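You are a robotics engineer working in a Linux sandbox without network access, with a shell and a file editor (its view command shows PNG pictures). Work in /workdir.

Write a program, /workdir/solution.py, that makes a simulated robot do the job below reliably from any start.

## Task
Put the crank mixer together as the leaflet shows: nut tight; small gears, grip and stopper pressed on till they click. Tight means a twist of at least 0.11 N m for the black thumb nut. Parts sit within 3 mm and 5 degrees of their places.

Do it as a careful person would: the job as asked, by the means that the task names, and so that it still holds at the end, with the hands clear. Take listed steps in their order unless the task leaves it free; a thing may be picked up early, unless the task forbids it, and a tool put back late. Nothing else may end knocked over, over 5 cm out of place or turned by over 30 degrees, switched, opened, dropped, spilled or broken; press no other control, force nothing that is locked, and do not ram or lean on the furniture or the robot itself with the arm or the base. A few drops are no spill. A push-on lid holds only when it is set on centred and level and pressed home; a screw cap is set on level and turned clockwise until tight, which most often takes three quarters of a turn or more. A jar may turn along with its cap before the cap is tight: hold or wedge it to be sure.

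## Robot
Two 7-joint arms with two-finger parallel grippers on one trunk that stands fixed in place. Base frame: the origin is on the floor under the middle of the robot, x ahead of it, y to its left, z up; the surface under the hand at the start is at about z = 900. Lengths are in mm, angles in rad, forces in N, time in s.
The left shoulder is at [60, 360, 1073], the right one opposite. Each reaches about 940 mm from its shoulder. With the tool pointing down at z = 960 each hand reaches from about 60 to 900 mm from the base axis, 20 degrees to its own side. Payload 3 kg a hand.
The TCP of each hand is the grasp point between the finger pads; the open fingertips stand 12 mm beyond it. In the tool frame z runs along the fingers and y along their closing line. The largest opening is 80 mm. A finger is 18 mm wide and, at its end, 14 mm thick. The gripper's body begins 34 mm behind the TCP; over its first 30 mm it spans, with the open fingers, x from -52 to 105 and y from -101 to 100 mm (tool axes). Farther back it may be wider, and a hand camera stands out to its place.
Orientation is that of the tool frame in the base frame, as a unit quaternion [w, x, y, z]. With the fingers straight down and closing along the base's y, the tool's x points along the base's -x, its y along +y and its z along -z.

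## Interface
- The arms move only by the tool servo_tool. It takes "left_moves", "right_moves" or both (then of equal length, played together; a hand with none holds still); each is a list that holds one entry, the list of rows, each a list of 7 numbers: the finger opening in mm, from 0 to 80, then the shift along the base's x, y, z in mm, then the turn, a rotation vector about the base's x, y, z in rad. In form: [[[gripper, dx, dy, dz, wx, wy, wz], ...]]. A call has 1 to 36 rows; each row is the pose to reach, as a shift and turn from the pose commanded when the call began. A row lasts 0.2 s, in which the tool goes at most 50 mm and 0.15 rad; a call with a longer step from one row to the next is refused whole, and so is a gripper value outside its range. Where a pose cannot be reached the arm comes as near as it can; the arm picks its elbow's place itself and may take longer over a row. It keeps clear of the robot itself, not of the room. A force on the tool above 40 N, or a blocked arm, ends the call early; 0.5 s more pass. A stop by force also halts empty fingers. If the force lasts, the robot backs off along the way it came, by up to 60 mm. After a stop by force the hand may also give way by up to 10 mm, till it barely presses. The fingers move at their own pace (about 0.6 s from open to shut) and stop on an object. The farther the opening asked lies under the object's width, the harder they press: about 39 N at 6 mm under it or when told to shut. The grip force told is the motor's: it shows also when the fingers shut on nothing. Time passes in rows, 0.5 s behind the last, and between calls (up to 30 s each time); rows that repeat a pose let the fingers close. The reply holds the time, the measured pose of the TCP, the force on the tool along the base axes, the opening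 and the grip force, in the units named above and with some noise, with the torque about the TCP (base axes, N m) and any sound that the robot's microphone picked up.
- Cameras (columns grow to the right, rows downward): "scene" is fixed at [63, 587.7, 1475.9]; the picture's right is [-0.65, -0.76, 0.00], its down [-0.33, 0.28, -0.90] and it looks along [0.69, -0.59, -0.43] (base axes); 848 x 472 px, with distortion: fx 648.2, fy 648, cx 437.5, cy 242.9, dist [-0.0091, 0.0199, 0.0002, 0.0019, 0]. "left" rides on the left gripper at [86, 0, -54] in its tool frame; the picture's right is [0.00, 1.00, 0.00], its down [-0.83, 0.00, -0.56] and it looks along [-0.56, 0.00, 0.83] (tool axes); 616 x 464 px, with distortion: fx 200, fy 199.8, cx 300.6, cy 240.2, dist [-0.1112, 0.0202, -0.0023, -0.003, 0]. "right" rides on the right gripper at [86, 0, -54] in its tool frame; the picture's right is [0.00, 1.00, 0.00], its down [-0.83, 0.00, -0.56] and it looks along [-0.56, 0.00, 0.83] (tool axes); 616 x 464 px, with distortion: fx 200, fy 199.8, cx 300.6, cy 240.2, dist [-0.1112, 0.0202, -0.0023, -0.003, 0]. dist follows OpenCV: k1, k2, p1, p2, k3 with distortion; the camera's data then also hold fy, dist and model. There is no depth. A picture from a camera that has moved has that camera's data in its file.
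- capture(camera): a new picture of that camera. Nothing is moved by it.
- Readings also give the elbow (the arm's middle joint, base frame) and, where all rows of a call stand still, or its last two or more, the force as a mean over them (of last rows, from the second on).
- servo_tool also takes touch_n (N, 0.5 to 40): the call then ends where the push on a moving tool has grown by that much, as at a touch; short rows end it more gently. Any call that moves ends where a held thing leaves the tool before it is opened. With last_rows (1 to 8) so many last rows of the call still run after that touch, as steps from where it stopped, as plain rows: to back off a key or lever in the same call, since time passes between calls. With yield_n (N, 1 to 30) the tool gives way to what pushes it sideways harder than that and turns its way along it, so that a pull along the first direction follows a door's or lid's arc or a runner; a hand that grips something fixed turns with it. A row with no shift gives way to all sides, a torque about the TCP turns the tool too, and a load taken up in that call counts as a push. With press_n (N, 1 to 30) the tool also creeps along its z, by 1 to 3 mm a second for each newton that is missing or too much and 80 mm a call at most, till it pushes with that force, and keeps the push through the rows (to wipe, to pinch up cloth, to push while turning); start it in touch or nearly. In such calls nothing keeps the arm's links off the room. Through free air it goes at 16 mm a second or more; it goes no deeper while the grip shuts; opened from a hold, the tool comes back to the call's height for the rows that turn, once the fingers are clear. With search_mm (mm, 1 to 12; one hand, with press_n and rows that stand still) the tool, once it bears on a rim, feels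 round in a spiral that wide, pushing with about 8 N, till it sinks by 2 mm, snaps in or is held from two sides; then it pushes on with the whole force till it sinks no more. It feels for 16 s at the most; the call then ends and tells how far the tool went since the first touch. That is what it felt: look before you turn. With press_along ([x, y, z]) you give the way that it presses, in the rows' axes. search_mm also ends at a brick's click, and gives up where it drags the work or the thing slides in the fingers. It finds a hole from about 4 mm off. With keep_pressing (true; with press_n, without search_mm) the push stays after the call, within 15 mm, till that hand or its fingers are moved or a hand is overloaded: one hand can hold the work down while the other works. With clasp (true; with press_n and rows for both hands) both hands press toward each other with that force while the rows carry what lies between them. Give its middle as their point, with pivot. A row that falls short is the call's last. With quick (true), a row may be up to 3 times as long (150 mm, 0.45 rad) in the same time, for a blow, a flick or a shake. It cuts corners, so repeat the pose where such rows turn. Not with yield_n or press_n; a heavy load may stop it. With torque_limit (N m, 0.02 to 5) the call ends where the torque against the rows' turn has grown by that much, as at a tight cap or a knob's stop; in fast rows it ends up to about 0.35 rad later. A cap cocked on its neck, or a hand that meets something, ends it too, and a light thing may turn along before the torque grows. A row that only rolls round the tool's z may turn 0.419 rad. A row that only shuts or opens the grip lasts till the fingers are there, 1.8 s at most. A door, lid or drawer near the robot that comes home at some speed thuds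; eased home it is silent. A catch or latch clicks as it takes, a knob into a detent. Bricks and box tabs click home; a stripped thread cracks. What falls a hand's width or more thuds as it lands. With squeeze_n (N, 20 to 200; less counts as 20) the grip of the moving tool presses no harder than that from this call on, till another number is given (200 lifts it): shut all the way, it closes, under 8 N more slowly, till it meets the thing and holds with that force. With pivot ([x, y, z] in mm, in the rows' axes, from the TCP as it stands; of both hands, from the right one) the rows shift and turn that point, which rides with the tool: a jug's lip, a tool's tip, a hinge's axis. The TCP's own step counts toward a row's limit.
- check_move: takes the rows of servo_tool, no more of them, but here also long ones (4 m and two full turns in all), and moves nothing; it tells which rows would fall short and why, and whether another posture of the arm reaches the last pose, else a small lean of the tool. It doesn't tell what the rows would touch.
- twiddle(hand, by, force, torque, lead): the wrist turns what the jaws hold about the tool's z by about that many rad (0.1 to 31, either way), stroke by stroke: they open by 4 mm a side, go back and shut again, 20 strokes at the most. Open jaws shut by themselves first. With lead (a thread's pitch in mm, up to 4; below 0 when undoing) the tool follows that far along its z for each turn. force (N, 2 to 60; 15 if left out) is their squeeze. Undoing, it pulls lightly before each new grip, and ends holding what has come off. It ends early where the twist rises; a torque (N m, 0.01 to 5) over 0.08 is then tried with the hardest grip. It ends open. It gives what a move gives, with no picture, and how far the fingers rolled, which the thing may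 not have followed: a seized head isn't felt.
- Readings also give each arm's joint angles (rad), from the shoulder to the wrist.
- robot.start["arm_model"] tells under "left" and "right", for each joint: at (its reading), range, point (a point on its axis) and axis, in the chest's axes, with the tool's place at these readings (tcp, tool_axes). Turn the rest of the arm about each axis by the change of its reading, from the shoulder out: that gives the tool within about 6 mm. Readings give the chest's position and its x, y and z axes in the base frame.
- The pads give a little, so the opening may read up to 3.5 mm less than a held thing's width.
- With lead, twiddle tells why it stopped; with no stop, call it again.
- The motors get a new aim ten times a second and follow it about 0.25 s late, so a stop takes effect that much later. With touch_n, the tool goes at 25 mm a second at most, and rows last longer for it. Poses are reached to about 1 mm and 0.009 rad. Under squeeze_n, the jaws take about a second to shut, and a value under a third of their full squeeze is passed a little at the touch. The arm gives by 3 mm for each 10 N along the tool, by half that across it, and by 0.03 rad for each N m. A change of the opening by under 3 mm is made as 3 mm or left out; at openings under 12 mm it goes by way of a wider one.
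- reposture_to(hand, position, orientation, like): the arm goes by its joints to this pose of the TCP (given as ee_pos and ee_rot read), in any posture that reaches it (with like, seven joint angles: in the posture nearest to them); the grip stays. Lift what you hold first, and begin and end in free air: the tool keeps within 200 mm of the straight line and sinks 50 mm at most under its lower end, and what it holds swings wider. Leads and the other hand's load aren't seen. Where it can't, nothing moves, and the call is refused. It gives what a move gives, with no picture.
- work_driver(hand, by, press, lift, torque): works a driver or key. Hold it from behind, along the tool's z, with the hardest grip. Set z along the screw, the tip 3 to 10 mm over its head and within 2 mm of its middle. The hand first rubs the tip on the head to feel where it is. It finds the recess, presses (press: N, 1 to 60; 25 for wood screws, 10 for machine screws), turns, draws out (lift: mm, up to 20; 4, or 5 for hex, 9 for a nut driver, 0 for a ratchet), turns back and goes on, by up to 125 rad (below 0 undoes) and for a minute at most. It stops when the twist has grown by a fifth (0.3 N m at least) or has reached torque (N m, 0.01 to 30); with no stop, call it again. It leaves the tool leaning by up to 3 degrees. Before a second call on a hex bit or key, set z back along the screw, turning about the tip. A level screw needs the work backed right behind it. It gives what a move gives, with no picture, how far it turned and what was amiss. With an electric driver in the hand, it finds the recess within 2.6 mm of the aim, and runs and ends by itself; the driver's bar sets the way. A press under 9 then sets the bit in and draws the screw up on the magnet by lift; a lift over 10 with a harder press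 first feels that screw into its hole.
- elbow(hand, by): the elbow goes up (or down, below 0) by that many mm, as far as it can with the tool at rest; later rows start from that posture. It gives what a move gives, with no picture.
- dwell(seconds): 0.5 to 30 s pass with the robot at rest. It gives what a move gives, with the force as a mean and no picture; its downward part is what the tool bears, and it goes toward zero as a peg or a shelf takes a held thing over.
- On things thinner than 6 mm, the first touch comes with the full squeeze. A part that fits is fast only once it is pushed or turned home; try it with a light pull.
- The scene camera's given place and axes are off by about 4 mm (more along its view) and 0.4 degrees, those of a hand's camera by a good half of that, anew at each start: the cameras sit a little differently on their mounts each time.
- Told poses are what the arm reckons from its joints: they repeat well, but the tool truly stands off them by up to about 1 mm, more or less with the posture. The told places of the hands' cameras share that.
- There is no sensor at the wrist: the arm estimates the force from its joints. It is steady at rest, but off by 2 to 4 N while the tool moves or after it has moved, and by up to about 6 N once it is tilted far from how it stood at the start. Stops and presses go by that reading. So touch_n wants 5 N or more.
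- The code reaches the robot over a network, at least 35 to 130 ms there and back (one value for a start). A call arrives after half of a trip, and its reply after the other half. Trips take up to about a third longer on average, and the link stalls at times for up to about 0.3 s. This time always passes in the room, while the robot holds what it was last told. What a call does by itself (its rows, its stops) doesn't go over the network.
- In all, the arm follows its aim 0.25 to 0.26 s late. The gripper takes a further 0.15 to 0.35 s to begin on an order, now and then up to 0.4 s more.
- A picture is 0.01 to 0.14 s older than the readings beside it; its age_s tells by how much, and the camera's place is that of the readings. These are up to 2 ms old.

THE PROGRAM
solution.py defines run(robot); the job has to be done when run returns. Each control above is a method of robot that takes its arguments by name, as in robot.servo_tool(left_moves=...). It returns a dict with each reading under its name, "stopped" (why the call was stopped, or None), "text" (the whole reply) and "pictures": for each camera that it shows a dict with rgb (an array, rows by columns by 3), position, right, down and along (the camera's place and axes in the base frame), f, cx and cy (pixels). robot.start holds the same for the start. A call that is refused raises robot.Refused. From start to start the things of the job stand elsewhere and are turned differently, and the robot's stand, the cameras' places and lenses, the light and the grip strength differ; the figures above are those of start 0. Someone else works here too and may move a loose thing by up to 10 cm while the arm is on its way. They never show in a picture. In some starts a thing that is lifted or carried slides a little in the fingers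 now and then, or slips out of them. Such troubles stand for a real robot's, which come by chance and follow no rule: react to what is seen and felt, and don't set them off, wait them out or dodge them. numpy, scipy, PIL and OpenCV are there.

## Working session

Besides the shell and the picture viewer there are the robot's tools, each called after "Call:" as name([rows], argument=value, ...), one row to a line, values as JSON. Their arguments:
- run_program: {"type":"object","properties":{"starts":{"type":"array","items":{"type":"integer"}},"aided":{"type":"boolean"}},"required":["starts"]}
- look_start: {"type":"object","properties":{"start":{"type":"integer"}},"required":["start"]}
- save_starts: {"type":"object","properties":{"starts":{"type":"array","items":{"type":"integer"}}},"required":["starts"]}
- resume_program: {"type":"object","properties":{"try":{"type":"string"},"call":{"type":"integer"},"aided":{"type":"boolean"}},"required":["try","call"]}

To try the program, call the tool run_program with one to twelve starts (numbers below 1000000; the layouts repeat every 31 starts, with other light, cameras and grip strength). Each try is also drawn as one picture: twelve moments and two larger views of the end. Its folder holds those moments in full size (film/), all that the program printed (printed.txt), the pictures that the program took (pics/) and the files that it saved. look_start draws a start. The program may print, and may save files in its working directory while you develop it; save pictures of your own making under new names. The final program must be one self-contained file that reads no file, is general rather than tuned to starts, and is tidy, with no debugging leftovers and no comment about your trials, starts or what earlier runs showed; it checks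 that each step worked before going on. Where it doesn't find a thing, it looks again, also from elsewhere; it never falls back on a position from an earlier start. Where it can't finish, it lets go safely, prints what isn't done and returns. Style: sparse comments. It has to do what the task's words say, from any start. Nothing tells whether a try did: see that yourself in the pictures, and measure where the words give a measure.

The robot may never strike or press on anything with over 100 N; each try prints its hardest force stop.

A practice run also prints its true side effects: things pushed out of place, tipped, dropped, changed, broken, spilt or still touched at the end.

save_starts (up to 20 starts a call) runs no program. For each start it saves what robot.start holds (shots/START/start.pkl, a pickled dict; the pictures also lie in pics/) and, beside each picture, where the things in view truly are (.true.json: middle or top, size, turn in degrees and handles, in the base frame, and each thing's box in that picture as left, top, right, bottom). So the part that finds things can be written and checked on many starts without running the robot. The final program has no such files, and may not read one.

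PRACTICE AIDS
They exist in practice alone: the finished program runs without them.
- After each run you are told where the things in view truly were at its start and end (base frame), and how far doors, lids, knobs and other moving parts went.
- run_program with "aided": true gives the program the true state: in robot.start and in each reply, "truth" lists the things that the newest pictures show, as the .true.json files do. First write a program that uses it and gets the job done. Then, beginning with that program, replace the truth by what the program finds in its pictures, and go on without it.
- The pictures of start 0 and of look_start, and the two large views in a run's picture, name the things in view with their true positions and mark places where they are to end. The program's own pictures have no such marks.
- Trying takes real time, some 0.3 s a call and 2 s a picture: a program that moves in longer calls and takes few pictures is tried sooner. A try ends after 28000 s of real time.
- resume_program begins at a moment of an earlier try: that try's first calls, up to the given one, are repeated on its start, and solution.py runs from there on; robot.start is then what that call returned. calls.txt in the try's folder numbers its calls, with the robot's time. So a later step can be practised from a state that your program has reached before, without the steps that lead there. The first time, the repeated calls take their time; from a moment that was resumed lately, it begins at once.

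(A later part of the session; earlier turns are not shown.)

```bash
cd /workdir && cat src/b_vision.py && cat dev/t.py
```

```text
# ---------------------------------------------------------------- vision

class View:
    """A hand camera's picture, with the hand as it stood."""

    def __init__(self, picture, mount, tool, width):
        self.focal = np.array([picture['f'], picture.get('fy', picture['f'])])
        self.centre = np.array([picture['cx'], picture['cy']])
        self.dist = np.array(picture.get('dist', np.zeros(5)), float)
        self.rgb = picture['rgb'].astype(np.float32)
        self.tool = tool
        self.hand = [(PALM, tool)] + [(FINGER, tool @ upright(0, s * width / 2, 0, (1 - s) * QUARTER)) for s in (1, -1)]
        self.camera = tool @ mount
        self.eye = self.camera.p
        smooth = cv2.GaussianBlur(self.rgb, (0, 0), 0.7)
        mixed = smooth @ np.float32([[0.25, 0.8, 0.3], [0.4, -0.8, 0.3], [0.15, 0, -0.6]])
        level = cv2.GaussianBlur(smooth.max(2), (0, 0), 2.5)[..., None] + 50
        gx, gy = (cv2.Scharr(mixed, -1, *d, scale=1 / 32) / level for d in ((1, 0), (0, 1)))
        self.tensor = np.dstack([(gx * gx).sum(2), (gx * gy).sum(2), (gy * gy).sum(2)])
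        self.grain = max(0.008, 2.2 * np.sqrt(np.median(self.tensor[..., 0] + self.tensor[..., 2])))

    def distort(self, q):
        k1, k2, p1, p2, k3 = self.dist
        x, y = q[..., 0], q[..., 1]
        r2 = x * x + y * y
        k = 1 + r2 * (k1 + r2 * (k2 + r2 * k3))
        return np.stack([x * k + 2 * p1 * x * y + p2 * (r2 + 2 * x * x), y * k + p1 * (r2 + 2 * y * y) + 2 * p2 * x * y], -1)

    def pixel(self, points):
        q = (points - self.eye) @ self.camera.R
        q = q[..., :2] / np.maximum(q[..., 2:], 1e-3)
        return np.where(norm(q)[..., None] < 2.0, self.distort(np.clip(q, -2, 2)) * self.focal + self.centre, -99)

    def hit(self, pixels, z):
        aim = q = (np.asarray(pixels, float) - self.centre) / self.focal
        for _ in range(20):
            q = q + aim - self.distort(q)
        way = np.concatenate([q, np.ones_like(q[..., :1])], -1) @ self.camera.R.T
        return self.eye + way * ((z - self.eye[2]) / np.minimum(way[..., 2], -1e-3))[..., None]

    def inside(self, pixels, margin=4):
        return ((pixels > margin) & (pixels < np.array(self.rgb.shape[1::-1]) - margin - 1)).all(-1)

    def shows(self, points, others=()):
        free = self.inside(self.pixel(points))
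        for shape, pose in [*self.hand, *others]:
            free[free] = ~shape.hides(pose, points[free], self.eye)
        return free

    def contrast(self, pixels, normals):
        """Strength of the picture's edges across and along the given normals."""
        t = sample(self.tensor, pixels)
        x, y = normals[..., 0], normals[..., 1]
        across = np.maximum(t[..., 0] * x * x + 2 * t[..., 1] * x * y + t[..., 2] * y * y, 0)
        return np.sqrt(across), np.sqrt(np.maximum(t[..., 0] + t[..., 2] - across, 0))

    def agreement(self, pixels, normals):
        across, along = self.contrast(pixels, normals)
        return (across - along) / (across + along + self.grain)


def told_camera(picture):
    u, _, vt = np.linalg.svd(np.array([picture['right'], picture['down'], picture['along']], float).T)
    return Pose(picture['position'], u @ vt)


def sample(image, pixels):
    flat = pixels.reshape(-1, 2).astype(np.float32)
    rows = np.pad(flat, ((0, -len(flat) % 1024 or 1024), (0, 0))).reshape(-1, 1024, 2)
    values = cv2.remap(image, rows, None, cv2.INTER_LINEAR).reshape(-1, *image.shape[2:])
    return values[:len(flat)].reshape(pixels.shape[:-1] + image.shape[2:])


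def edges_in(view, shape, pose, others=()):
    """The shape's visible edges: points in its own frame, and their normals in the picture."""
    points, ways = shape.outline(pose.inv()(view.eye))
    free = view.shows(pose(points), others)
    points, ways = points[free], ways[free]
    step = view.pixel(pose(points + 0.1 * ways)) - view.pixel(pose(points))
    return points, step[:, ::-1] * [1, -1] / (norm(step)[:, None] + 1e-9)


def quality(shape, pose, views, others=()):
    scores = [np.zeros(8)]
    for view in views:
        points, normals = edges_in(view, shape, pose, others)
        scores.append(view.agreement(view.pixel(pose(points)), normals))
    return float(np.concatenate(scores).mean())


def scan(shape, poses, shifts, views, others=()):
    """The pose, among the given ones moved by each of the shifts, whose edges agree best with the pictures."""
    best = (-1, poses[0])
    for pose in poses:
        total, count = np.zeros(len(shifts)), 8
        for view in views:
            points, normals = edges_in(view, shape, pose, others)
            some = slice(None, None, len(points) // 160 + 1)
            total += view.agreement(view.pixel(pose(points[some]) + shifts[:, None]), normals[some]).sum(1)
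            count += len(points[some])
        if total.max() / count > best[0]:
            best = (total.max() / count, pose.moved(shifts[total.argmax()]))
    return best[1]


def refine(shape, pose, views, spread, others=(), frame=None, blurs=(2.0, 1.3, 0.9, 0.9)):
    """Draws the shape's edges onto the pictures' edges. spread: how far it may shift and turn along the frame's axes."""
    frame = frame or Pose(pose.p)
    spread, start, state = np.array(spread, float), pose, np.zeros(6)
    offsets = around(6, 0.5)

    def placed(s):
        change = s * spread
        return frame @ Pose(change[:3], turn(change[3:])) @ frame.inv() @ start

    for blur in blurs:
        pose, slopes, profiles = placed(state), [], []
        for view in views:
            points, normals = edges_in(view, shape, pose, others)
            pixels = view.pixel(pose(points))
            slopes.append(np.stack([((view.pixel(placed(state + d)(points)) - pixels) * normals).sum(1) / 0.01
                                    for d in np.eye(6) * 0.01], 1))
            across, along = view.contrast(pixels[:, None] + offsets[:, None] * normals[:, None], normals[:, None])
            strength = np.maximum(across - 0.5 * along, 0) ** 2
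            profiles.append(strength / (strength.max(1, keepdims=True) + view.grain ** 2))
        slopes, profiles, step = np.vstack(slopes), np.vstack(profiles), np.zeros(6)
        for _ in range(12):
            pull = profiles * np.exp(-0.5 * ((offsets - (slopes @ step)[:, None]) / blur) ** 2)
            weight = pull.sum(1) / (pull.sum(1) + 1.5 * blur)
            aim = pull @ offsets / (pull.sum(1) + 1e-9)
            step = np.linalg.solve(slopes.T * weight @ slopes + np.eye(6), slopes.T @ (weight * aim) - state)
        state = state + step
    return placed(state)


def calibrate(views):
    """Where the camera really sits on its mount, from pictures that show the open fingers."""
    pose, camera = views[0].tool, views[0].camera
    for view in views:
        view.camera, view.eye, view.hand = camera, camera.p, []
    for reach, step in ((1.0, 1.0), (0.2, 0.3)):
        shifts = lattice(around(5 * reach, step), around(5 * reach, step), around(10 * reach, 1.5 * step))
        pose = scan(JAWS, [pose], shifts @ camera.R.T, views)
    pose = refine(JAWS, pose, views, (1.3, 1.3, 3, 0.004, 0.004, 0.004), frame=camera)
    print('calib q', round(quality(JAWS, pose, views), 2))  # DEV
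    return pose.inv() @ camera
import json,sys,glob,pickle,time,re
for f in sorted(glob.glob('/workdir/src/[a-z]_*.py')): exec(compile(open(f).read(),f,'exec'))
np.set_printoptions(precision=2,suppress=True,linewidth=200)
NOM=Pose([85.75,0,-54.68],turn(np.radians([-26.8,-26.8,87.08])))
def lv(f,mount=None):
    r=pickle.load(open(f,'rb')); pic=list(r['pictures'].values())[0]
    if 'hand' in r: p,R,w=r['hand']; tool=Pose(p,R)
    else:
        tool=told_camera(pic)@NOM.inv(); w=80
    if mount is None: mount=Pose(*r['mount']) if 'mount' in r else NOM
    v=View(pic,mount,tool,w); v.truth=r.get('truth',[]); v.name=f.split('/')[-1][:-4]; v.rep=r; return v
NAMES={'mixer jar':JAR,'wire beater':BEATER,'geared lid':LID,'large yellow gear':WHEEL,'gear cover':COVER,'white crank':CRANK,'small red gear':PINION,'black thumb nut':NUT,'red crank grip':GRIP,'teal stopper':STOPPER}
def tposes(T):
    out=[]
    for t in T:
        if t['name'] in NAMES:
            s=NAMES[t['name']]; P=upright(t['centre'][0],t['centre'][1],t['foot_top_z'][0],np.radians(t['yaw']+90))
            if s is CRANK: P=P@Pose((0,24,0))
            out.append((s,P))
    return out
def tile(v,items,size=300,others=(),centre=None,rad=None,raw=False,title=''):
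    s,P=items[0]; px=v.pixel(P(s.corners)); c=(px.min(0)+px.max(0))/2 if centre is None else np.array(centre); r=rad or np.ptp(px,axis=0).max()*0.62+4; k=size/(2*r)
    M=np.array([[-k,0,size/2+k*c[0]],[0,-k,size/2+k*c[1]]])
    im=cv2.warpAffine(v.rgb,M,(size,size),flags=cv2.INTER_CUBIC); im=np.clip(im,0,255).astype(np.uint8)[...,::-1].copy()
    if not raw:
      for i,(s,P) in enumerate(items):
        if s in (FINGER,PALM): pts=s.outline(P.inv()(v.eye))[0]
        else: pts,_=edges_in(v,s,P,others)
        for q in v.pixel(P(pts))@M[:,:2].T+M[:,2]: cv2.circle(im,(int(q[0]*8),int(q[1]*8)),8,[(255,0,0),(255,0,255),(0,255,0)][i%3],-1,cv2.LINE_AA,3)
    cv2.putText(im,title or v.name,(3,12),0,0.42,(0,255,255),1); return im
def sheet(ims,cols,out='pics/m.png'):
    ims=list(ims)
    while len(ims)%cols: ims.append(np.zeros_like(ims[0]))
    cv2.imwrite(out,np.vstack([np.hstack(ims[i:i+cols]) for i in range(0,len(ims),cols)]))
def mt(m): return np.r_[m.p,np.degrees(rotvec(m.R))]
def startview(n,h,mount=NOM):
    r=pickle.load(open(f'shots/{n}/start.pkl','rb'))
    v=View(r['pictures'][h],mount,Pose(r[h+'_ee_pos'],Rotation.from_quat(np.roll(r[h+'_ee_rot'],-1)).as_matrix()),80); v.name=f'{n}{h}'; v.truth=json.load(open(f'shots/{n}/pics/000_{h}.true.json'))['things']; return v
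def md(m): return mt(NOM.inv()@m)
class Ax:
    def __init__(s,xr,yr,size=640):
        s.im=np.full((size,size,3),255,np.uint8); s.o=np.array([xr[0],yr[1]]); s.k=np.array([size/(xr[1]-xr[0]),-size/(yr[1]-yr[0])])
        for t in np.arange(-4,4,.25):
            x,y=((t-s.o)*s.k).astype(int); cv2.line(s.im,(x,0),(x,size),(220,)*3); cv2.line(s.im,(0,y),(size,y),(220,)*3); cv2.putText(s.im,str(t),(x,size-3),0,.35,(0,0,0)); cv2.putText(s.im,str(t),(0,y),0,.35,(0,0,0))
    def plot(s,x,y,*a,c=(0,0,0),ms=2):
        for q in (np.c_[x,y]-s.o)*s.k: cv2.circle(s.im,tuple(map(int,q)),ms-1,c,-1)
def alltruth(n):
    T={}
    for h in ('left','right','scene'):
        for t in json.load(open(f'shots/{n}/pics/000_{h}.true.json'))['things']: T[t['name'],tuple(t['centre'])]=t
    return list(T.values())
```

```bash
cd /workdir && cat dev/aided.py; echo ------; cat solution.py | tail -120
```

```text
import numpy as np, cv2, pickle
from scipy.spatial.transform import Rotation as Rot
DOWN = np.diag([-1.0, 1.0, -1.0]); CAM = np.array([86., 0, -54]); Z0 = 964.; Q = np.pi / 2
def rz(a): return Rot.from_rotvec([0, 0, a]).as_matrix()
def ry(a): return Rot.from_rotvec([0, a, 0]).as_matrix()
def axes(yaw, tilt): return rz(yaw) @ ry(-tilt) @ DOWN
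class Arm:
    n = 0
    def __init__(s, robot, name):
        s.robot, s.name = robot, name
        s.shoulder = np.array([60, 360 if name == 'left' else -360, 1073.])
        s.read(robot.start); s.aim_p, s.aim_R, s.trust = s.p, s.R, 1
        yaw = np.arctan2(-s.R[0, 1], s.R[1, 1]); s.at = np.r_[s.p, yaw, np.arcsin(s.R[2, 0] * -1)]; s.opening = float(np.clip(s.width, 0, 80))
    def read(s, rep):
        s.rep = rep; s.p = np.array(rep[s.name + '_ee_pos'], float); s.R = Rot.from_quat(np.roll(rep[s.name + '_ee_rot'], -1)).as_matrix()
        s.width = rep[s.name + '_gripper_width']; s.force = np.array(rep[s.name + '_wrist_force'])
    def stretch(s, q):
        z = axes(q[3], q[4])[:, 2]; r = np.array(q[:3]) - 207 * z - s.shoulder; a = r @ z
        return np.hypot(np.linalg.norm(r - a * z) - 88, a)
    def send(s, rows, free=True, **kw):
        rep = s.robot.servo_tool(**{s.name + '_moves': [[[float(s.opening), *map(float, r)] for r in rows]]}, **kw); s.read(rep)
        s.aim_p = s.aim_p + rows[-1][:3]; s.aim_R = Rot.from_rotvec(rows[-1][3:]).as_matrix() @ s.aim_R
        if rep['stopped'] or not free or np.linalg.norm(s.p - s.aim_p) > 2: s.trust = 0
        k = 1 / (s.trust + 1)
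        s.aim_p = s.aim_p + k * (s.p - s.aim_p); s.aim_R = Rot.from_rotvec(k * Rot.from_matrix(s.R @ s.aim_R.T).as_rotvec()).as_matrix() @ s.aim_R
        s.trust = min(s.trust + 1, 7) if free and not rep['stopped'] else 0
        s.at[:3] = s.aim_p
        return rep
    def go(s, *goals, step=35, opening=None, **kw):
        if opening is not None: s.opening = opening
        pts = []; a = s.at.copy()
        for g in goals:
            g = np.array(g, float); d = g - a
            n = int(max(1, np.ceil(np.linalg.norm(d[:3]) / step), np.ceil(np.hypot(d[3], d[4]) / 0.13)))
            pts += [a + d * (i + 1) / n for i in range(n)]; a = g
        for i in range(0, len(pts), 22):
            part = pts[i:i + 22]
            rep = s.send([np.r_[q[:3] - s.aim_p, Rot.from_matrix(axes(q[3], q[4]) @ s.aim_R.T).as_rotvec()] for q in part], **kw)
            s.at[3:] = part[-1][3:]
            if rep['stopped']: break
        if rep['stopped'] and 'touch_n' not in kw or not rep['stopped'] and np.linalg.norm(s.p - a[:3]) > 3: s.info('OFF %s' % a.round(1))
        return rep
    def jaws(s, opening): s.opening = opening; t = s.trust; s.send([np.zeros(6)]); s.trust = min(t, s.trust)
    def press(s, n, rows=6, **kw):
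        s.send([np.zeros(6)] * rows, free=False, press_n=n, press_along=[0, 0, -1], **kw); s.info(f'  press {n}')
    def info(s, tag):
        L = s.rep
        extra = [l for l in L['text'].split('\n') if not any(l.startswith(k) for k in ('clock', 'left_', 'right_', 'chest', 'left joints', 'right joints'))]
        extra = ['TOUCH' if 'as much as was asked' in l else l for l in extra]
        print(f"{tag}: t{L['clock']} ({s.p[0]:.1f},{s.p[1]:.1f},tip {s.p[2]-12-Z0:.1f}) F{s.force} g{s.width}", *extra)
    def snap(s, tag):
        rep = s.robot.capture(camera=s.name); rep['hand'] = (s.p, s.R, s.width)
        pickle.dump(rep, open(f'p{Arm.n:03d}_{s.name}_{tag}.pkl', 'wb')); Arm.n += 1
        return rep['truth']
def pose(xy, tip, yaw=0, tilt=0): return np.array([xy[0], xy[1], Z0 + tip + 12, yaw, tilt], float)
def up(q, d): return q + np.array([0, 0, d, 0, 0])
def over(xy, z, yaw=0, tilt=0, back=0):
    c = np.array([xy[0] - back * np.cos(yaw), xy[1] - back * np.sin(yaw), Z0 + z])
    return np.r_[c - axes(yaw, tilt) @ CAM, yaw, tilt]
def find(T, name, near):
    c = [t for t in T if t['name'] == name]
    return min(c, key=lambda t: np.hypot(*(np.array(t['centre'][:2]) - near[:2]))) if c else None
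def short(t): return t and (t['centre'], t['yaw'] + 90, t['tilt'], [z - Z0 for z in t['foot_top_z']])
def travel(a, q, high, **kw):
    z = Z0 + 12 + high; A = a.at.copy(); B = q.copy(); A[2] = max(A[2], z); B[2] = max(B[2], z)
    for w in (A, B):
        while a.stretch(w) > 712: w[:2] -= 3 * (w[:2] - a.shoulder[:2]) / np.linalg.norm(w[:2] - a.shoulder[:2])
    return a.go(A, B, q, **kw)
class Lost(Exception): pass
def pick(a, name, tag, xy, tip, top, yaw, tilt, opening, off=(0, 0), high=115):
    for k in range(3):
        travel(a, pose(xy + np.array(off), top + 22, yaw, tilt), high, opening=opening)
        t = find(a.snap(tag + '_pre'), name, xy)
        if t is None: raise Lost(tag)
        d = np.array(t['centre'][:2]) - xy
        if np.hypot(*d) > 2: print('MOVED', tag, d, t['yaw'] + 90, 'try', k); xy = xy + d; continue
        q = pose(xy + np.array(off), tip, yaw, tilt)
        a.go(q, step=8, touch_n=10); a.jaws(0)
        if a.width > 2: break
        a.info('MISSED'); a.go(up(a.at, 60), opening=opening)
    ref = a.R.T @ (np.array(t['centre']) - a.p), a.R.T @ rz(np.radians(t['yaw']))
    a.go(up(a.at, 15), step=8); inhand(a, name, tag + '_lift', ref)
    return ref
def inhand(a, name, tag, ref):
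    t = find(a.snap(tag), name, a.p)
    if t is None: print(tag, 'NOT SEEN', a.width); return np.zeros(3)
    d = a.R.T @ (np.array(t['centre']) - a.p) - ref[0]; M = a.R @ ref[1]
    dy = (t['yaw'] - np.degrees(np.arctan2(M[1, 0], M[0, 0])) + 180) % 360 - 180
    if np.linalg.norm(d) > 1.3 or abs(dy) > 2.5 or t['tilt'] > 1: print('SLID', tag, d.round(1), round(dy), t['tilt'], 'g', a.width, short(t))
    if a.width < 2: raise Lost(tag)
    return a.R @ d
def put(a, name, tag, ref, xy, hover, seat, yaw, tilt, high):
    rep = travel(a, pose(xy, hover, yaw, tilt), high, step=30)
    d = inhand(a, name, tag + '_over', ref)
    if np.hypot(*d[:2]) > 1.3: xy = xy - d[:2]; a.go(pose(xy, hover, yaw, tilt))
    a.go(pose(xy, seat, yaw, tilt), step=3, touch_n=7)
    if a.p[2] - 12 - Z0 > seat + 4:
        a.info(tag + ' blocked'); a.press(8, search_mm=3)
        a.go(pose(a.p, seat, yaw, tilt), step=3, touch_n=9)
    a.info(tag + ' down')
def done(a, name, tag, opening, rise=25):
    a.jaws(opening); a.go(up(a.at, rise)); print('  ->', tag, short(find(a.snap(tag + '_done'), name, a.p)))
def calib(a, xy):
    for yaw, tilt, z in ((0, 0, 150), (0.8, -0.4, 190), (-0.8, -0.4, 190), (0, 0.25, 140)):
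        a.go(over(xy, z, yaw, tilt, back=150 * np.tan(0.45 + tilt))); a.snap('cal')
def run(robot):
    L, R = Arm(robot, 'left'), Arm(robot, 'right')
    J = J0 = np.array(find(robot.start['truth'], 'mixer jar', np.zeros(2))['centre'][:2])
    for a, sg in ((L, 1), (R, -1)):
        calib(a, J0 + [-250, sg * 230]); a.go(over(J0 + [25, sg * 200], 260, back=130)); a.snap('survey')
    park = {a: np.array([480, sg * 330, 1200, -sg * 0.5, 0]) for a, sg in ((L, 1), (R, -1))}
    R.go(park[R])
    jy = 0
    for k in range(4):
        travel(L, over(J, 185, -0.5, 0.0, back=70), 125); t = find(L.snap('jar'), 'mixer jar', J)
        L.go(over(J, 150, -0.5, 0.35, back=120)); t = find(L.snap('jar2'), 'mixer jar', J)
        if np.hypot(*(t['centre'][:2] - J)) > 2: print('jar at', short(t))
        J = np.array(t['centre'][:2]); jy = np.radians(t['yaw'] + 90)
        if max(np.hypot(*(J - a.shoulder[:2])) for a in (L, R)) < 736: break
        G = np.stack(np.meshgrid(np.arange(-150, 150, 2), np.arange(-150, 150, 2)), -1).reshape(-1, 2) + J
        G = G[np.max([np.linalg.norm(G - a.shoulder[:2], axis=1) for a in (L, R)], 0) < 728]; g = G[np.argmin(np.linalg.norm(G - J, axis=1))]
        u = np.array([-0.7071, 0.7071]) * 59
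        travel(L, pose(J + u, 110, Q / 2, 0), 125, opening=30); L.snap('wall'); L.go(pose(J + u, 70, Q / 2, 0), step=6, touch_n=8); L.jaws(0); L.info('wall')
        L.go(pose(g + u, 71, Q / 2, 0), step=6); L.info('slid'); L.jaws(30); L.go(up(L.at, 50)); J = g
    on = lambda x, y: J + (rz(jy) @ [x, y, 0])[:2]
    a = L
    for i, (src, y) in enumerate((((40, 125), -27), ((125, 125), 27))):
        n = 'wire beater'; ref = pick(a, n, f'beater{i}', J0 + src, 67, 99, -0.5, 0.35, 30)
        put(a, n, f'beater{i}', ref, on(0, y), 67 + 45, 67 + 7, -0.5 + jy, 0.35, 67 + 108); done(a, n, f'beater{i}', 24, 60)
    n = 'geared lid'; ref = pick(a, n, 'lid', J0 + (70, 275), 28, 54, -0.5, 0.0, 30)
    put(a, n, 'lid', ref, J, 28 + 115, 28 + 83, -0.5 + jy, 0.0, 28 + 116); done(a, n, 'lid', 30, 40)
    for i, (src, y) in enumerate((((-70, 250), -27), ((-70, 315), 27))):
        n = 'small red gear'; ref = pick(a, n, f'red{i}', J0 + src, 4, 13, -Q, 0, 35, high=150)
        put(a, n, f'red{i}', ref, on(0, y), 4 + 118, 110, -Q + jy, 0, 152); done(a, n, f'red{i}', 26, 12)
        a.jaws(0); a.go(pose(on(0, y), 110, -Q + jy), step=2, touch_n=6); a.press(20); done(a, n, f'red{i}p', 0, 25)
    n = 'large yellow gear'; ref = pick(a, n, 'yellow', J0 + (-70, 160), 18.5, 30, -Q, 0, 35, high=150)
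    put(a, n, 'yellow', ref, J, 18.5 + 146, 18.5 + 95, -Q + jy, 0, 165); done(a, n, 'yellow', 30, 40)
    L.go(park[L]); a = R
    n = 'gear cover'; ref = pick(a, n, 'cover', J0 + (95, -160), 3, 17, Q, 0, 78, high=150)
    put(a, n, 'cover', ref, J, 3 + 146, 3 + 95, Q + jy, 0, 150); done(a, n, 'cover', 76, 45)
    n = 'white crank'; ref = pick(a, n, 'crank', J0 + (-45, -159), 1.5, 25, Q, 0, 45, off=(0, 23), high=150)
    put(a, n, 'crank', ref, J, 1.5 + 146, 1.5 + 112, Q + jy, 0, 150); done(a, n, 'crank', 40, 35)
    n = 'black thumb nut'; ref = pick(a, n, 'nut', J0 + (-45, -270), 3, 16, Q, 0, 45, high=150)
    travel(a, pose(J, 3 + 146, Q + jy), 152, step=30); inhand(a, n, 'nut_over', ref)
    a.go(pose(J, 3 + 125, Q + jy), step=2, touch_n=6); a.info('nut down')
    for k in range(3):
        rep = robot.twiddle(hand=a.name, by=20, force=15, torque=0.16, lead=1.25); a.read(rep); a.info('twiddle'); print(rep['right_moment'], rep['right_ee_rot'])
        T = a.snap('nut_tw'); print([(t['name'], short(t)) for t in T if t['name'] in (n, 'white crank', 'mixer jar')])
        if 'twist' in rep['text']: break
    a.aim_p, a.aim_R, a.trust = a.p, a.R, 0; a.at[:3] = a.p; a.at[3] = np.arctan2(-a.R[0, 1], a.R[1, 1])
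    done(a, n, 'nut', 40, 30)
    n = 'red crank grip'; ref = pick(a, n, 'grip', J0 + (95, -270), 17, 32, Q, 0, 45, high=155)
    put(a, n, 'grip', ref, on(0, -52), 17 + 148, 17 + 120, Q + jy, 0, 165)
    for f in (12, 20, 28): a.press(f)
    done(a, n, 'grip', 40, 35)
    n = 'teal stopper'; ref = pick(a, n, 'stopper', J0 + (25, -335), 10, 21, 0, 0.2, 45, high=165)
    put(a, n, 'stopper', ref, on(-45, 0), 10 + 112, 10 + 88, jy, 0.2, 165)
    for f in (12, 20, 28): a.press(f)
    done(a, n, 'stopper', 40, 70)
    a.go(over(J, 240, 0.5, 0, back=110)); print([(t['name'], short(t)) for t in a.snap('end')])
    R.go(park[R])
------
    def jaws(s, opening): s.opening = opening; t = s.trust; s.send([np.zeros(6)]); s.trust = min(t, s.trust)
    def press(s, n, rows=6, **kw):
        s.send([np.zeros(6)] * rows, free=False, press_n=n, press_along=[0, 0, -1], **kw); s.info(f'  press {n}')
    def info(s, tag):
        L = s.rep
        extra = [l for l in L['text'].split('\n') if not any(l.startswith(k) for k in ('clock', 'left_', 'right_', 'chest', 'left joints', 'right joints'))]
        extra = ['TOUCH' if 'as much as was asked' in l else l for l in extra]
        print(f"{tag}: t{L['clock']} ({s.p[0]:.1f},{s.p[1]:.1f},tip {s.p[2]-12-Z0:.1f}) F{s.force} g{s.width}", *extra)
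    def snap(s, tag):
        rep = s.robot.capture(camera=s.name); rep['hand'] = (s.p, s.R, s.width)
        pickle.dump(rep, open(f'p{Arm.n:03d}_{s.name}_{tag}.pkl', 'wb')); Arm.n += 1
        return rep['truth']
def pose(xy, tip, yaw=0, tilt=0): return np.array([xy[0], xy[1], Z0 + tip + 12, yaw, tilt], float)
def up(q, d): return q + np.array([0, 0, d, 0, 0])
def over(xy, z, yaw=0, tilt=0, back=0):
    c = np.array([xy[0] - back * np.cos(yaw), xy[1] - back * np.sin(yaw), Z0 + z])
    return np.r_[c - axes(yaw, tilt) @ CAM, yaw, tilt]
def find(T, name, near):
    c = [t for t in T if t['name'] == name]
    return min(c, key=lambda t: np.hypot(*(np.array(t['centre'][:2]) - near[:2]))) if c else None
def short(t): return t and (t['centre'], t['yaw'] + 90, t['tilt'], [z - Z0 for z in t['foot_top_z']])
def travel(a, q, high, **kw):
    z = Z0 + 12 + high; A = a.at.copy(); B = q.copy(); A[2] = max(A[2], z); B[2] = max(B[2], z)
    for w in (A, B):
        while a.stretch(w) > 712: w[:2] -= 3 * (w[:2] - a.shoulder[:2]) / np.linalg.norm(w[:2] - a.shoulder[:2])
    return a.go(A, B, q, **kw)
class Lost(Exception): pass
def pick(a, name, tag, xy, tip, top, yaw, tilt, opening, off=(0, 0), high=115):
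    for k in range(3):
        travel(a, pose(xy + np.array(off), top + 22, yaw, tilt), high, opening=opening)
        t = find(a.snap(tag + '_pre'), name, xy)
        if t is None: raise Lost(tag)
        d = np.array(t['centre'][:2]) - xy
        if np.hypot(*d) > 2: print('MOVED', tag, d, t['yaw'] + 90, 'try', k); xy = xy + d; continue
        q = pose(xy + np.array(off), tip, yaw, tilt)
        a.go(q, step=8, touch_n=10); a.jaws(0)
        if a.width > 2: break
        a.info('MISSED'); a.go(up(a.at, 60), opening=opening)
    ref = a.R.T @ (np.array(t['centre']) - a.p), a.R.T @ rz(np.radians(t['yaw']))
    a.go(up(a.at, 15), step=8); inhand(a, name, tag + '_lift', ref)
    return ref
def inhand(a, name, tag, ref):
    t = find(a.snap(tag), name, a.p)
    if t is None: print(tag, 'NOT SEEN', a.width); return np.zeros(3)
    d = a.R.T @ (np.array(t['centre']) - a.p) - ref[0]; M = a.R @ ref[1]
    dy = (t['yaw'] - np.degrees(np.arctan2(M[1, 0], M[0, 0])) + 180) % 360 - 180
    if np.linalg.norm(d) > 1.3 or abs(dy) > 2.5 or t['tilt'] > 1: print('SLID', tag, d.round(1), round(dy), t['tilt'], 'g', a.width, short(t))
    if a.width < 2: raise Lost(tag)
    return a.R @ d
def put(a, name, tag, ref, xy, hover, seat, yaw, tilt, high):
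    rep = travel(a, pose(xy, hover, yaw, tilt), high, step=30)
    d = inhand(a, name, tag + '_over', ref)
    if np.hypot(*d[:2]) > 1.3: xy = xy - d[:2]; a.go(pose(xy, hover, yaw, tilt))
    a.go(pose(xy, seat, yaw, tilt), step=3, touch_n=7)
    if a.p[2] - 12 - Z0 > seat + 4:
        a.info(tag + ' blocked'); a.press(8, search_mm=3)
        a.go(pose(a.p, seat, yaw, tilt), step=3, touch_n=9)
    a.info(tag + ' down')
def done(a, name, tag, opening, rise=25):
    a.jaws(opening); a.go(up(a.at, rise)); print('  ->', tag, short(find(a.snap(tag + '_done'), name, a.p)))
def calib(a, xy):
    for yaw, tilt, z in ((0, 0, 150), (0.8, -0.4, 190), (-0.8, -0.4, 190), (0, 0.25, 140)):
        a.go(over(xy, z, yaw, tilt, back=150 * np.tan(0.45 + tilt))); a.snap('cal')
def short(t): return t and (t['centre'], t.get('yaw', 0) + 90, t.get('tilt'), [z - Z0 for z in t.get('foot_top_z', [])])
def yawof(a): return np.arctan2(-a.R[0, 1], a.R[1, 1])
def roll(a, by, rate, free=True, still=0, **kw):
    n = int(np.ceil(abs(by) / rate)); y0 = yawof(a)
    rep = a.send([np.array([0, 0, 0, 0, 0, by * min(i + 1, n) / n]) for i in range(n + still)], free=free, **kw)
    a.at[3] += by if not rep['stopped'] else -((y0 - yawof(a) + 0.05) % (2 * np.pi) - 0.05)
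    return rep
def st(a, tag, names=('black thumb nut', 'white crank', 'mixer jar', 'geared lid')):
    T = a.snap(tag); print('   ', [(t['name'][-5:], short(t)) for t in T if t['name'] in names]); return T
def regrip(a, J, yaw=4.0):
    z = a.p[2]; a.jaws(34); roll(a, yaw - a.at[3], 0.41); a.go(pose(J, z - 12 - Z0, yaw)); a.jaws(0)
def run(robot):
    robot.start.update(robot.servo_tool(right_moves=[[[0, 0, 0, 0, 0, 0, 0]]]))
    a = Arm(robot, 'right'); a.opening = 0; J = np.array([693., 0]); total = 12.36
    for k in range(12):
        print('dwell', k % 3 + 0.5, robot.dwell(seconds=k % 3 + 0.5)['right_moment']) if k < 6 else None
    for by in (a.at[3] + 1.3, 5.3, 5.3, 5.3, 2.2):
        roll(a, -by, 0.41, free=False, press_n=4); total += by; a.info(f'stroke {total:.2f} M{a.rep["right_moment"]}')
        regrip(a, J)
    st(a, 'spun'); a.press(20); hi = 0
    for k in range(26):
        rep = roll(a, -0.2, 0.2, free=False, still=6, press_n=20); total += 0.2; M = rep['right_moment'][2]
        a.info(f'turn {total:.2f} yaw {yawof(a):.3f} M{rep["right_moment"]}')
        if k % 4 == 3 or M > 0.12: st(a, 'turn')
        hi = hi + 1 if M > 0.15 else 0
        if hi >= 2 or M > 0.3 or 'crack' in rep['text']: break
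    for k in range(3): print('dwell', robot.dwell(seconds=2)['right_moment'])
    a.jaws(34); a.send([[0, 0, 20, 0, 0, 0], [0, 0, 40, 0, 0, 0]], free=False); a.go(pose(J, 170, Q))
    T = st(a, 'after'); t = find(T, 'geared lid', J); J = np.array(t['centre'][:2]); jy = np.radians(t['yaw'] + 90)
    J0 = np.array([710., -10])
    n = 'red crank grip'; ref = pick(a, n, 'grip', J0 + (95, -270), 17, 32, Q, 0, 45, high=155)
    travel(a, pose(J + [0, -52], 17 + 148, Q), 165, step=30); t = find(st(a, 'pin'), 'white crank', J); cy = np.radians(t['yaw'] + 90)
    pin = np.array(t['centre'][:2]) + (rz(cy) @ [0, -28, 0])[:2]
    put(a, n, 'grip', ref, pin, 17 + 148, 17 + 120, Q, 0, 165)
    for f in (10, 14, 18, 22, 28):
        a.press(f)
        if 'heard' in a.rep['text']: break
    st(a, 'grip', (n, 'white crank', 'mixer jar'))
    a.send([[0, 0, 0.3 * f, 0, 0, 0]], free=False); a.info('eased')
    for d in (3, 6, 0):
        a.go(np.r_[pin[0] + d, pin[1], a.at[2], Q, 0], step=1.5); a.info(f'swing {d}'); st(a, 'swing', (n, 'white crank', 'mixer jar', 'geared lid', 'black thumb nut'))
    done(a, n, 'grip', 40, 40)
    n = 'teal stopper'; ref = pick(a, n, 'stopper', J0 + (25, -335), 10, 21, 0, 0.2, 45, high=170)
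    t = find(T, 'geared lid', J)
    put(a, n, 'stopper', ref, J + (rz(jy) @ [-45, 0, 0])[:2], 10 + 112, 10 + 88, jy, 0.2, 170)
    for f in (10, 14, 18, 22, 28):
        a.press(f)
        if 'heard' in a.rep['text']: break
    done(a, n, 'stopper', 40, 80)
    a.go(over(J, 240, 0.5, 0, back=110)); print([(t['name'], short(t)) for t in a.snap('end')])
    travel(a, pose(J, 131, 1.2), 175, opening=34); a.jaws(0); a.press(25); total = 0
    for k in range(16):
        rep = roll(a, -0.1, 0.1, free=False, still=6, press_n=25); total += 0.1
        a.info(f'more {total:.2f} yaw {yawof(a):.3f} M{rep["right_moment"]}')
        if k % 3 == 2: st(a, 'more')
        if 'crack' in rep['text'] or total > 0.9 and k % 3 == 2: break
    st(a, 'more')
```

View /workdir/start0/pics/000_scene.png

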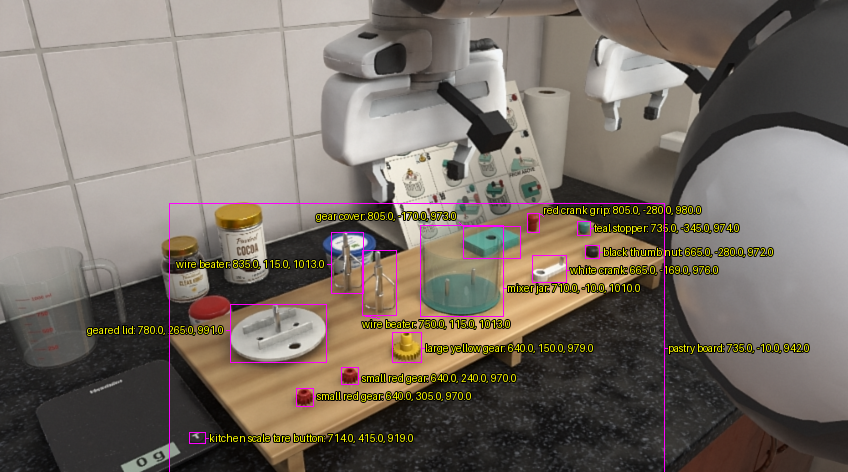

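```bash
cd /workdir && ls runs/011_start0 runs/013_start0 runs/007_start27 runs/006_start15 shots/0 shots/0/pics | head -220; cat runs/011_start0/printed.txt | cut -c1-220 | head -80
```

```text
runs/006_start15:
beater_mid.pkl
beater_top.pkl
calls.txt
cover_mid.pkl
cover_top.pkl
crank_mid.pkl
crank_top.pkl
film
film.png
grip_mid.pkl
grip_top.pkl
jar_mid.pkl
jar_top.pkl
leaf0.pkl
leaf1.pkl
leaf2.pkl
leaf3.pkl
leaf4.pkl
leaf5.pkl
lid_mid.pkl
lid_top.pkl
nut_mid.pkl
nut_top.pkl
pics
printed.txt
red_mid.pkl
red_top.pkl
solution.py
stopper_mid.pkl
stopper_top.pkl
yellow_mid.pkl
yellow_top.pkl

runs/007_start27:
beater_side.pkl
beater_side2.pkl
beater_top.pkl
cal_left_0.pkl
cal_left_1.pkl
cal_left_2.pkl
cal_left_3.pkl
cal_left_4.pkl
cal_left_5.pkl
cal_left_6.pkl
cal_right_0.pkl
cal_right_1.pkl
cal_right_2.pkl
cal_right_3.pkl
cal_right_4.pkl
cal_right_5.pkl
cal_right_6.pkl
calls.txt
cover_side.pkl
cover_top.pkl
crank_side.pkl
crank_top.pkl
film
film.png
grip_side.pkl
grip_top.pkl
jar_side.pkl
jar_top.pkl
lid_side.pkl
lid_side2.pkl
lid_top.pkl
nut_side.pkl
nut_top.pkl
pics
printed.txt
red_side.pkl
red_top.pkl
solution.py
stopper_side.pkl
stopper_top.pkl
yellow_side.pkl
yellow_top.pkl

runs/011_start0:
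calls.txt
film
film.png
p000_left_cal.pkl
p001_left_cal.pkl
p002_left_cal.pkl
p003_left_cal.pkl
p004_left_survey.pkl
p005_right_cal.pkl
p006_right_cal.pkl
p007_right_cal.pkl
p008_right_cal.pkl
p009_right_survey.pkl
p010_left_jar.pkl
p011_left_jar2.pkl
p012_left_wall.pkl
p013_left_jar.pkl
p014_left_jar2.pkl
p015_left_beater0_pre.pkl
p016_left_beater0_lift.pkl
p017_left_beater0_over.pkl
p018_left_beater0_done.pkl
p019_left_beater1_pre.pkl
p020_left_beater1_lift.pkl
p021_left_beater1_over.pkl
p022_left_beater1_done.pkl
p023_left_lid_pre.pkl
p024_left_lid_lift.pkl
p025_left_lid_over.pkl
p026_left_lid_done.pkl
p027_left_red0_pre.pkl
p028_left_red0_lift.pkl
p029_left_red0_over.pkl
p030_left_red0_done.pkl
p031_left_red0p_done.pkl
p032_left_red1_pre.pkl
p033_left_red1_lift.pkl
p034_left_red1_over.pkl
p035_left_red1_done.pkl
p036_left_red1p_done.pkl
p037_left_yellow_pre.pkl
p038_left_yellow_lift.pkl
p039_left_yellow_over.pkl
p040_left_yellow_done.pkl
p041_right_cover_pre.pkl
p042_right_cover_lift.pkl
p043_right_cover_over.pkl
p044_right_cover_done.pkl
p045_right_crank_pre.pkl
p046_right_crank_lift.pkl
p047_right_crank_over.pkl
p048_right_crank_done.pkl
p049_right_nut_pre.pkl
p050_right_nut_lift.pkl
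p051_right_nut_over.pkl
p052_right_nut_tw.pkl
p053_right_nut_tw.pkl
p054_right_nut_tw.pkl
p055_right_nut_done.pkl
p056_right_grip_pre.pkl
p057_right_grip_lift.pkl
p058_right_grip_over.pkl
p059_right_grip_done.pkl
p060_right_stopper_pre.pkl
p061_right_stopper_lift.pkl
p062_right_stopper_over.pkl
p063_right_stopper_done.pkl
p064_right_end.pkl
pics
printed.txt
solution.py

runs/013_start0:
calls.txt
film
film.png
p000_right_spun.pkl
p001_right_turn.pkl
p002_right_turn.pkl
p003_right_turn.pkl
p004_right_turn.pkl
p005_right_turn.pkl
p006_right_turn.pkl
p007_right_turn.pkl
p008_right_turn.pkl
p009_right_after.pkl
p010_right_grip_pre.pkl
p011_right_grip_lift.pkl
p012_right_pin.pkl
p013_right_grip_over.pkl
p014_right_grip.pkl
p015_right_swing.pkl
p016_right_swing.pkl
p017_right_swing.pkl
p018_right_grip_done.pkl
p019_right_stopper_pre.pkl
p020_right_stopper_lift.pkl
p021_right_stopper_over.pkl
p022_right_stopper_done.pkl
p023_right_end.pkl
p024_right_more.pkl
p025_right_more.pkl
p026_right_more.pkl
p027_right_more.pkl
p028_right_more.pkl
pics
printed.txt
solution.py

shots/0:
pics
start.pkl

shots/0/pics:
000_left.json
000_left.png
000_left.true.json
000_right.json
000_right.png
000_right.true.json
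000_scene.json
000_scene.png
000_scene.true.json
wall: t35.7 (667.8,31.7,tip 70.1) F[-0.4  0.1  0.5] g3.2
slid: t37.0 (651.0,41.5,tip 70.4) F[ 0.7 -1.9  0.6] g3.2
beater0 down: t56.5 (693.3,-27.2,tip 76.2) F[-1.5  0.7  2.1] g10.8
  -> beater0 ([693.0, -27.0, 1022.0], 1.0, 0, [9.0, 108.0])
beater1 down: t72.5 (692.9,26.8,tip 75.5) F[-0.9 -0.4  2.4] g10.8
  -> beater1 ([693.0, 27.0, 1022.0], 1.0, 0, [9.0, 108.0])
lid down: t88.8 (693.0,-0.3,tip 112.8) F[-0.6  0.9  1.3] g7.2
  -> lid ([693.0, 0.0, 1076.0], 0.0, 0, [85.0, 139.0])
red0 down: t103.9 (693.2,-27.0,tip 110.0) F[-0.4  0.4 -0.1] g15.6
  -> red0 ([693.0, -27.0, 1069.0], 0.0, 0, [99.0, 112.0])
  press 20: t110.5 (692.9,-27.4,tip 111.3) F[-0.5  0.7 20.3] g0.0 heard: snap
OFF [ 692.9  -27.4 1112.3   -1.6    0. ]: t112.0 (692.9,-27.3,tip 123.2) F[-0.6 -0.8 -0.5] g0.0
  -> red0p ([693.0, -27.0, 1068.0], 0.0, 0, [98.0, 111.0])
red1 down: t125.3 (693.4,26.8,tip 109.7) F[0.3 0.1 0.6] g15.8
  -> red1 ([693.0, 27.0, 1069.0], -1.0, 0, [99.0, 112.0])
  press 20: t131.8 (693.2,26.6,tip 111.1) F[ 0.1  0.1 19.6] g0.0 heard: snap
OFF [ 693.2   26.6 1112.1   -1.6    0. ]: t133.3 (693.0,27.2,tip 123.3) F[-0.5 -0.9 -0.7] g0.0
  -> red1p ([693.0, 27.0, 1068.0], -1.0, 0, [98.0, 111.0])
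yellow down: t147.0 (693.3,-0.2,tip 115.8) F[0.2 0.2 3.1] g13.1
  -> yellow ([692.0, 0.0, 1076.0], 0.0, 0, [97.0, 127.0])
cover down: t168.5 (693.1,0.3,tip 100.4) F[-0.9 -0.6  4.6] g57.4
  -> cover ([693.0, 0.0, 1070.0], 0.0, 0, [97.0, 114.0])
OFF [ 693.     0.  1089.5    1.6    0. ]: t183.8 (693.4,0.1,tip 116.5) F[-1.9 -0.2  5.5] g23.0
crank down: t183.8 (693.4,0.1,tip 116.5) F[-1.9 -0.2  5.5] g23.0
OFF [ 693.4    0.  1127.6    1.6    0. ]: t186.2 (693.1,0.2,tip 147.4) F[-0.5 -0.8  1.3] g40.0
  -> crank ([693.0, -23.0, 1091.0], 0.0, 1, [114.0, 140.0])
nut down: t200.6 (692.6,0.1,tip 138.6) F[-1.3 -0.6  1.6] g21.0 TOUCH
twiddle: t263.1 (692.9,-0.3,tip 135.7) F[-0.4 -0.1  0. ] g34.4 fingers rolled: 18.5 strokes: 7
[0.11, 0.06, 0.01] [0.006, 0.579, 0.815, 0.002]
[('mixer jar', ([693.0, 0.0, 1010.0], 0.0, 0, [0.0, 92.0])), ('white crank', ([691.0, -24.0, 1091.0], -5.0, 1, [114.0, 140.0])), ('black thumb nut', ([693.0, 0.0, 1103.0], 20.0, 0, [131.0, 147.0]))]
twiddle: t324.7 (692.5,0.6,tip 133.8) F[-0.1  0.2  0.4] g34.4 fingers rolled: 15.708 strokes: 6
[-0.04, -0.11, 0.08] [0.005, 0.581, 0.814, -0.004]
[('mixer jar', ([693.0, 0.0, 1010.0], 0.0, 0, [0.0, 92.0])), ('white crank', ([690.0, -24.0, 1091.0], -6.0, 1, [114.0, 140.0])), ('black thumb nut', ([693.0, 0.0, 1100.0], 201.0, 0, [128.0, 144.0]))]
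twiddle: t359.0 (692.1,0.5,tip 133.0) F[-0.7  0.5  0.4] g34.0 fingers rolled: 3.77 strokes: 4 stopped: the twist at the wrist rose to the torque asked for
[-0.07, -0.07, 0.21] [0.002, 0.869, -0.495, 0.002]
[('mixer jar', ([692.0, 0.0, 1010.0], -8.0, 0, [0.0, 92.0])), ('white crank', ([687.0, -24.0, 1091.0], -12.0, 1, [114.0, 140.0])), ('black thumb nut', ([692.0, 0.0, 1100.0], -12.0, 0, [128.0, 144.0]))]
  -> nut ([692.0, 0.0, 1100.0], -12.0, 0, [128.0, 144.0])
OFF [ 693.   -52.  1113.     1.6    0. ]: t374.9 (692.9,-51.2,tip 140.2) F[-1.8 -0.2  6. ] g20.7
grip down: t374.9 (692.9,-51.2,tip 140.2) F[-1.8 -0.2  6. ] g20.7
  press 12: t376.6 (692.9,-51.3,tip 140.0) F[-2.1 -0.9 12.3] g20.7
  press 20: t378.4 (693.1,-51.3,tip 139.8) F[-2.8 -1.8 20.1] g20.7
  press 28: t380.1 (693.4,-51.9,tip 139.2) F[-1.  -2.6 27.4] g20.7
OFF [ 693.3  -51.9 1150.7    1.6    0. ]: t382.9 (692.8,-51.2,tip 156.5) F[-1.1 -1.   0.6] g39.7
  -> grip ([700.0, -180.0, 979.0], 27.0, 65, [-4.0, 34.0])
stopper blocked: t398.1 (648.3,0.1,tip 112.5) F[-0.8  0.8  3.7] g19.7 TOUCH
  press 8: t415.2 (644.9,-0.7,tip 106.8) F[-3.   2.1  7.7] g19.7 the right tool went since the first touch: [-3.4, -0.9, -5.0]
stopper down: t416.5 (645.6,-1.6,tip 106.6) F[-2.9  0.8  2. ] g19.7 TOUCH
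  press 12: t418.4 (645.6,-2.3,tip 106.6) F[-5.4 -0.1 12.5] g19.7
  press 20: t420.1 (645.5,-2.3,tip 106.6) F[-4.9 -1.2 19.9] g19.7
  press 28: t421.9 (645.6,-2.2,tip 106.6) F[-5.1 -3.6 28.7] g19.7
OFF [ 6.4660e+02 -2.1000e+00  1.1525e+03  0.0000e+00  2.0000e-01]: t424.4 (645.7,-2.6,tip 159.5) F[-2.5 -0.7  0.9] g39.7
  -> stopper ([647.0, -2.0, 1071.0], 0.0, 0, [97.0, 118.0])
Traceback (most recent call last):
  File "solution.py", line 160, in run
    a.go(over(J, 240, 0.5, 0, back=110)); print([(t['name'], short(t)) for t in a.snap('end')])
                                                             ~~~~~^^^
  File "solution.py", line 63, in short
    def short(t): return t and (t['centre'], t['yaw'] + 90, t['tilt'], [z - Z0 for z in t['foot_top_z']])
                                             ~^^^^^^^
KeyError: 'yaw'
```

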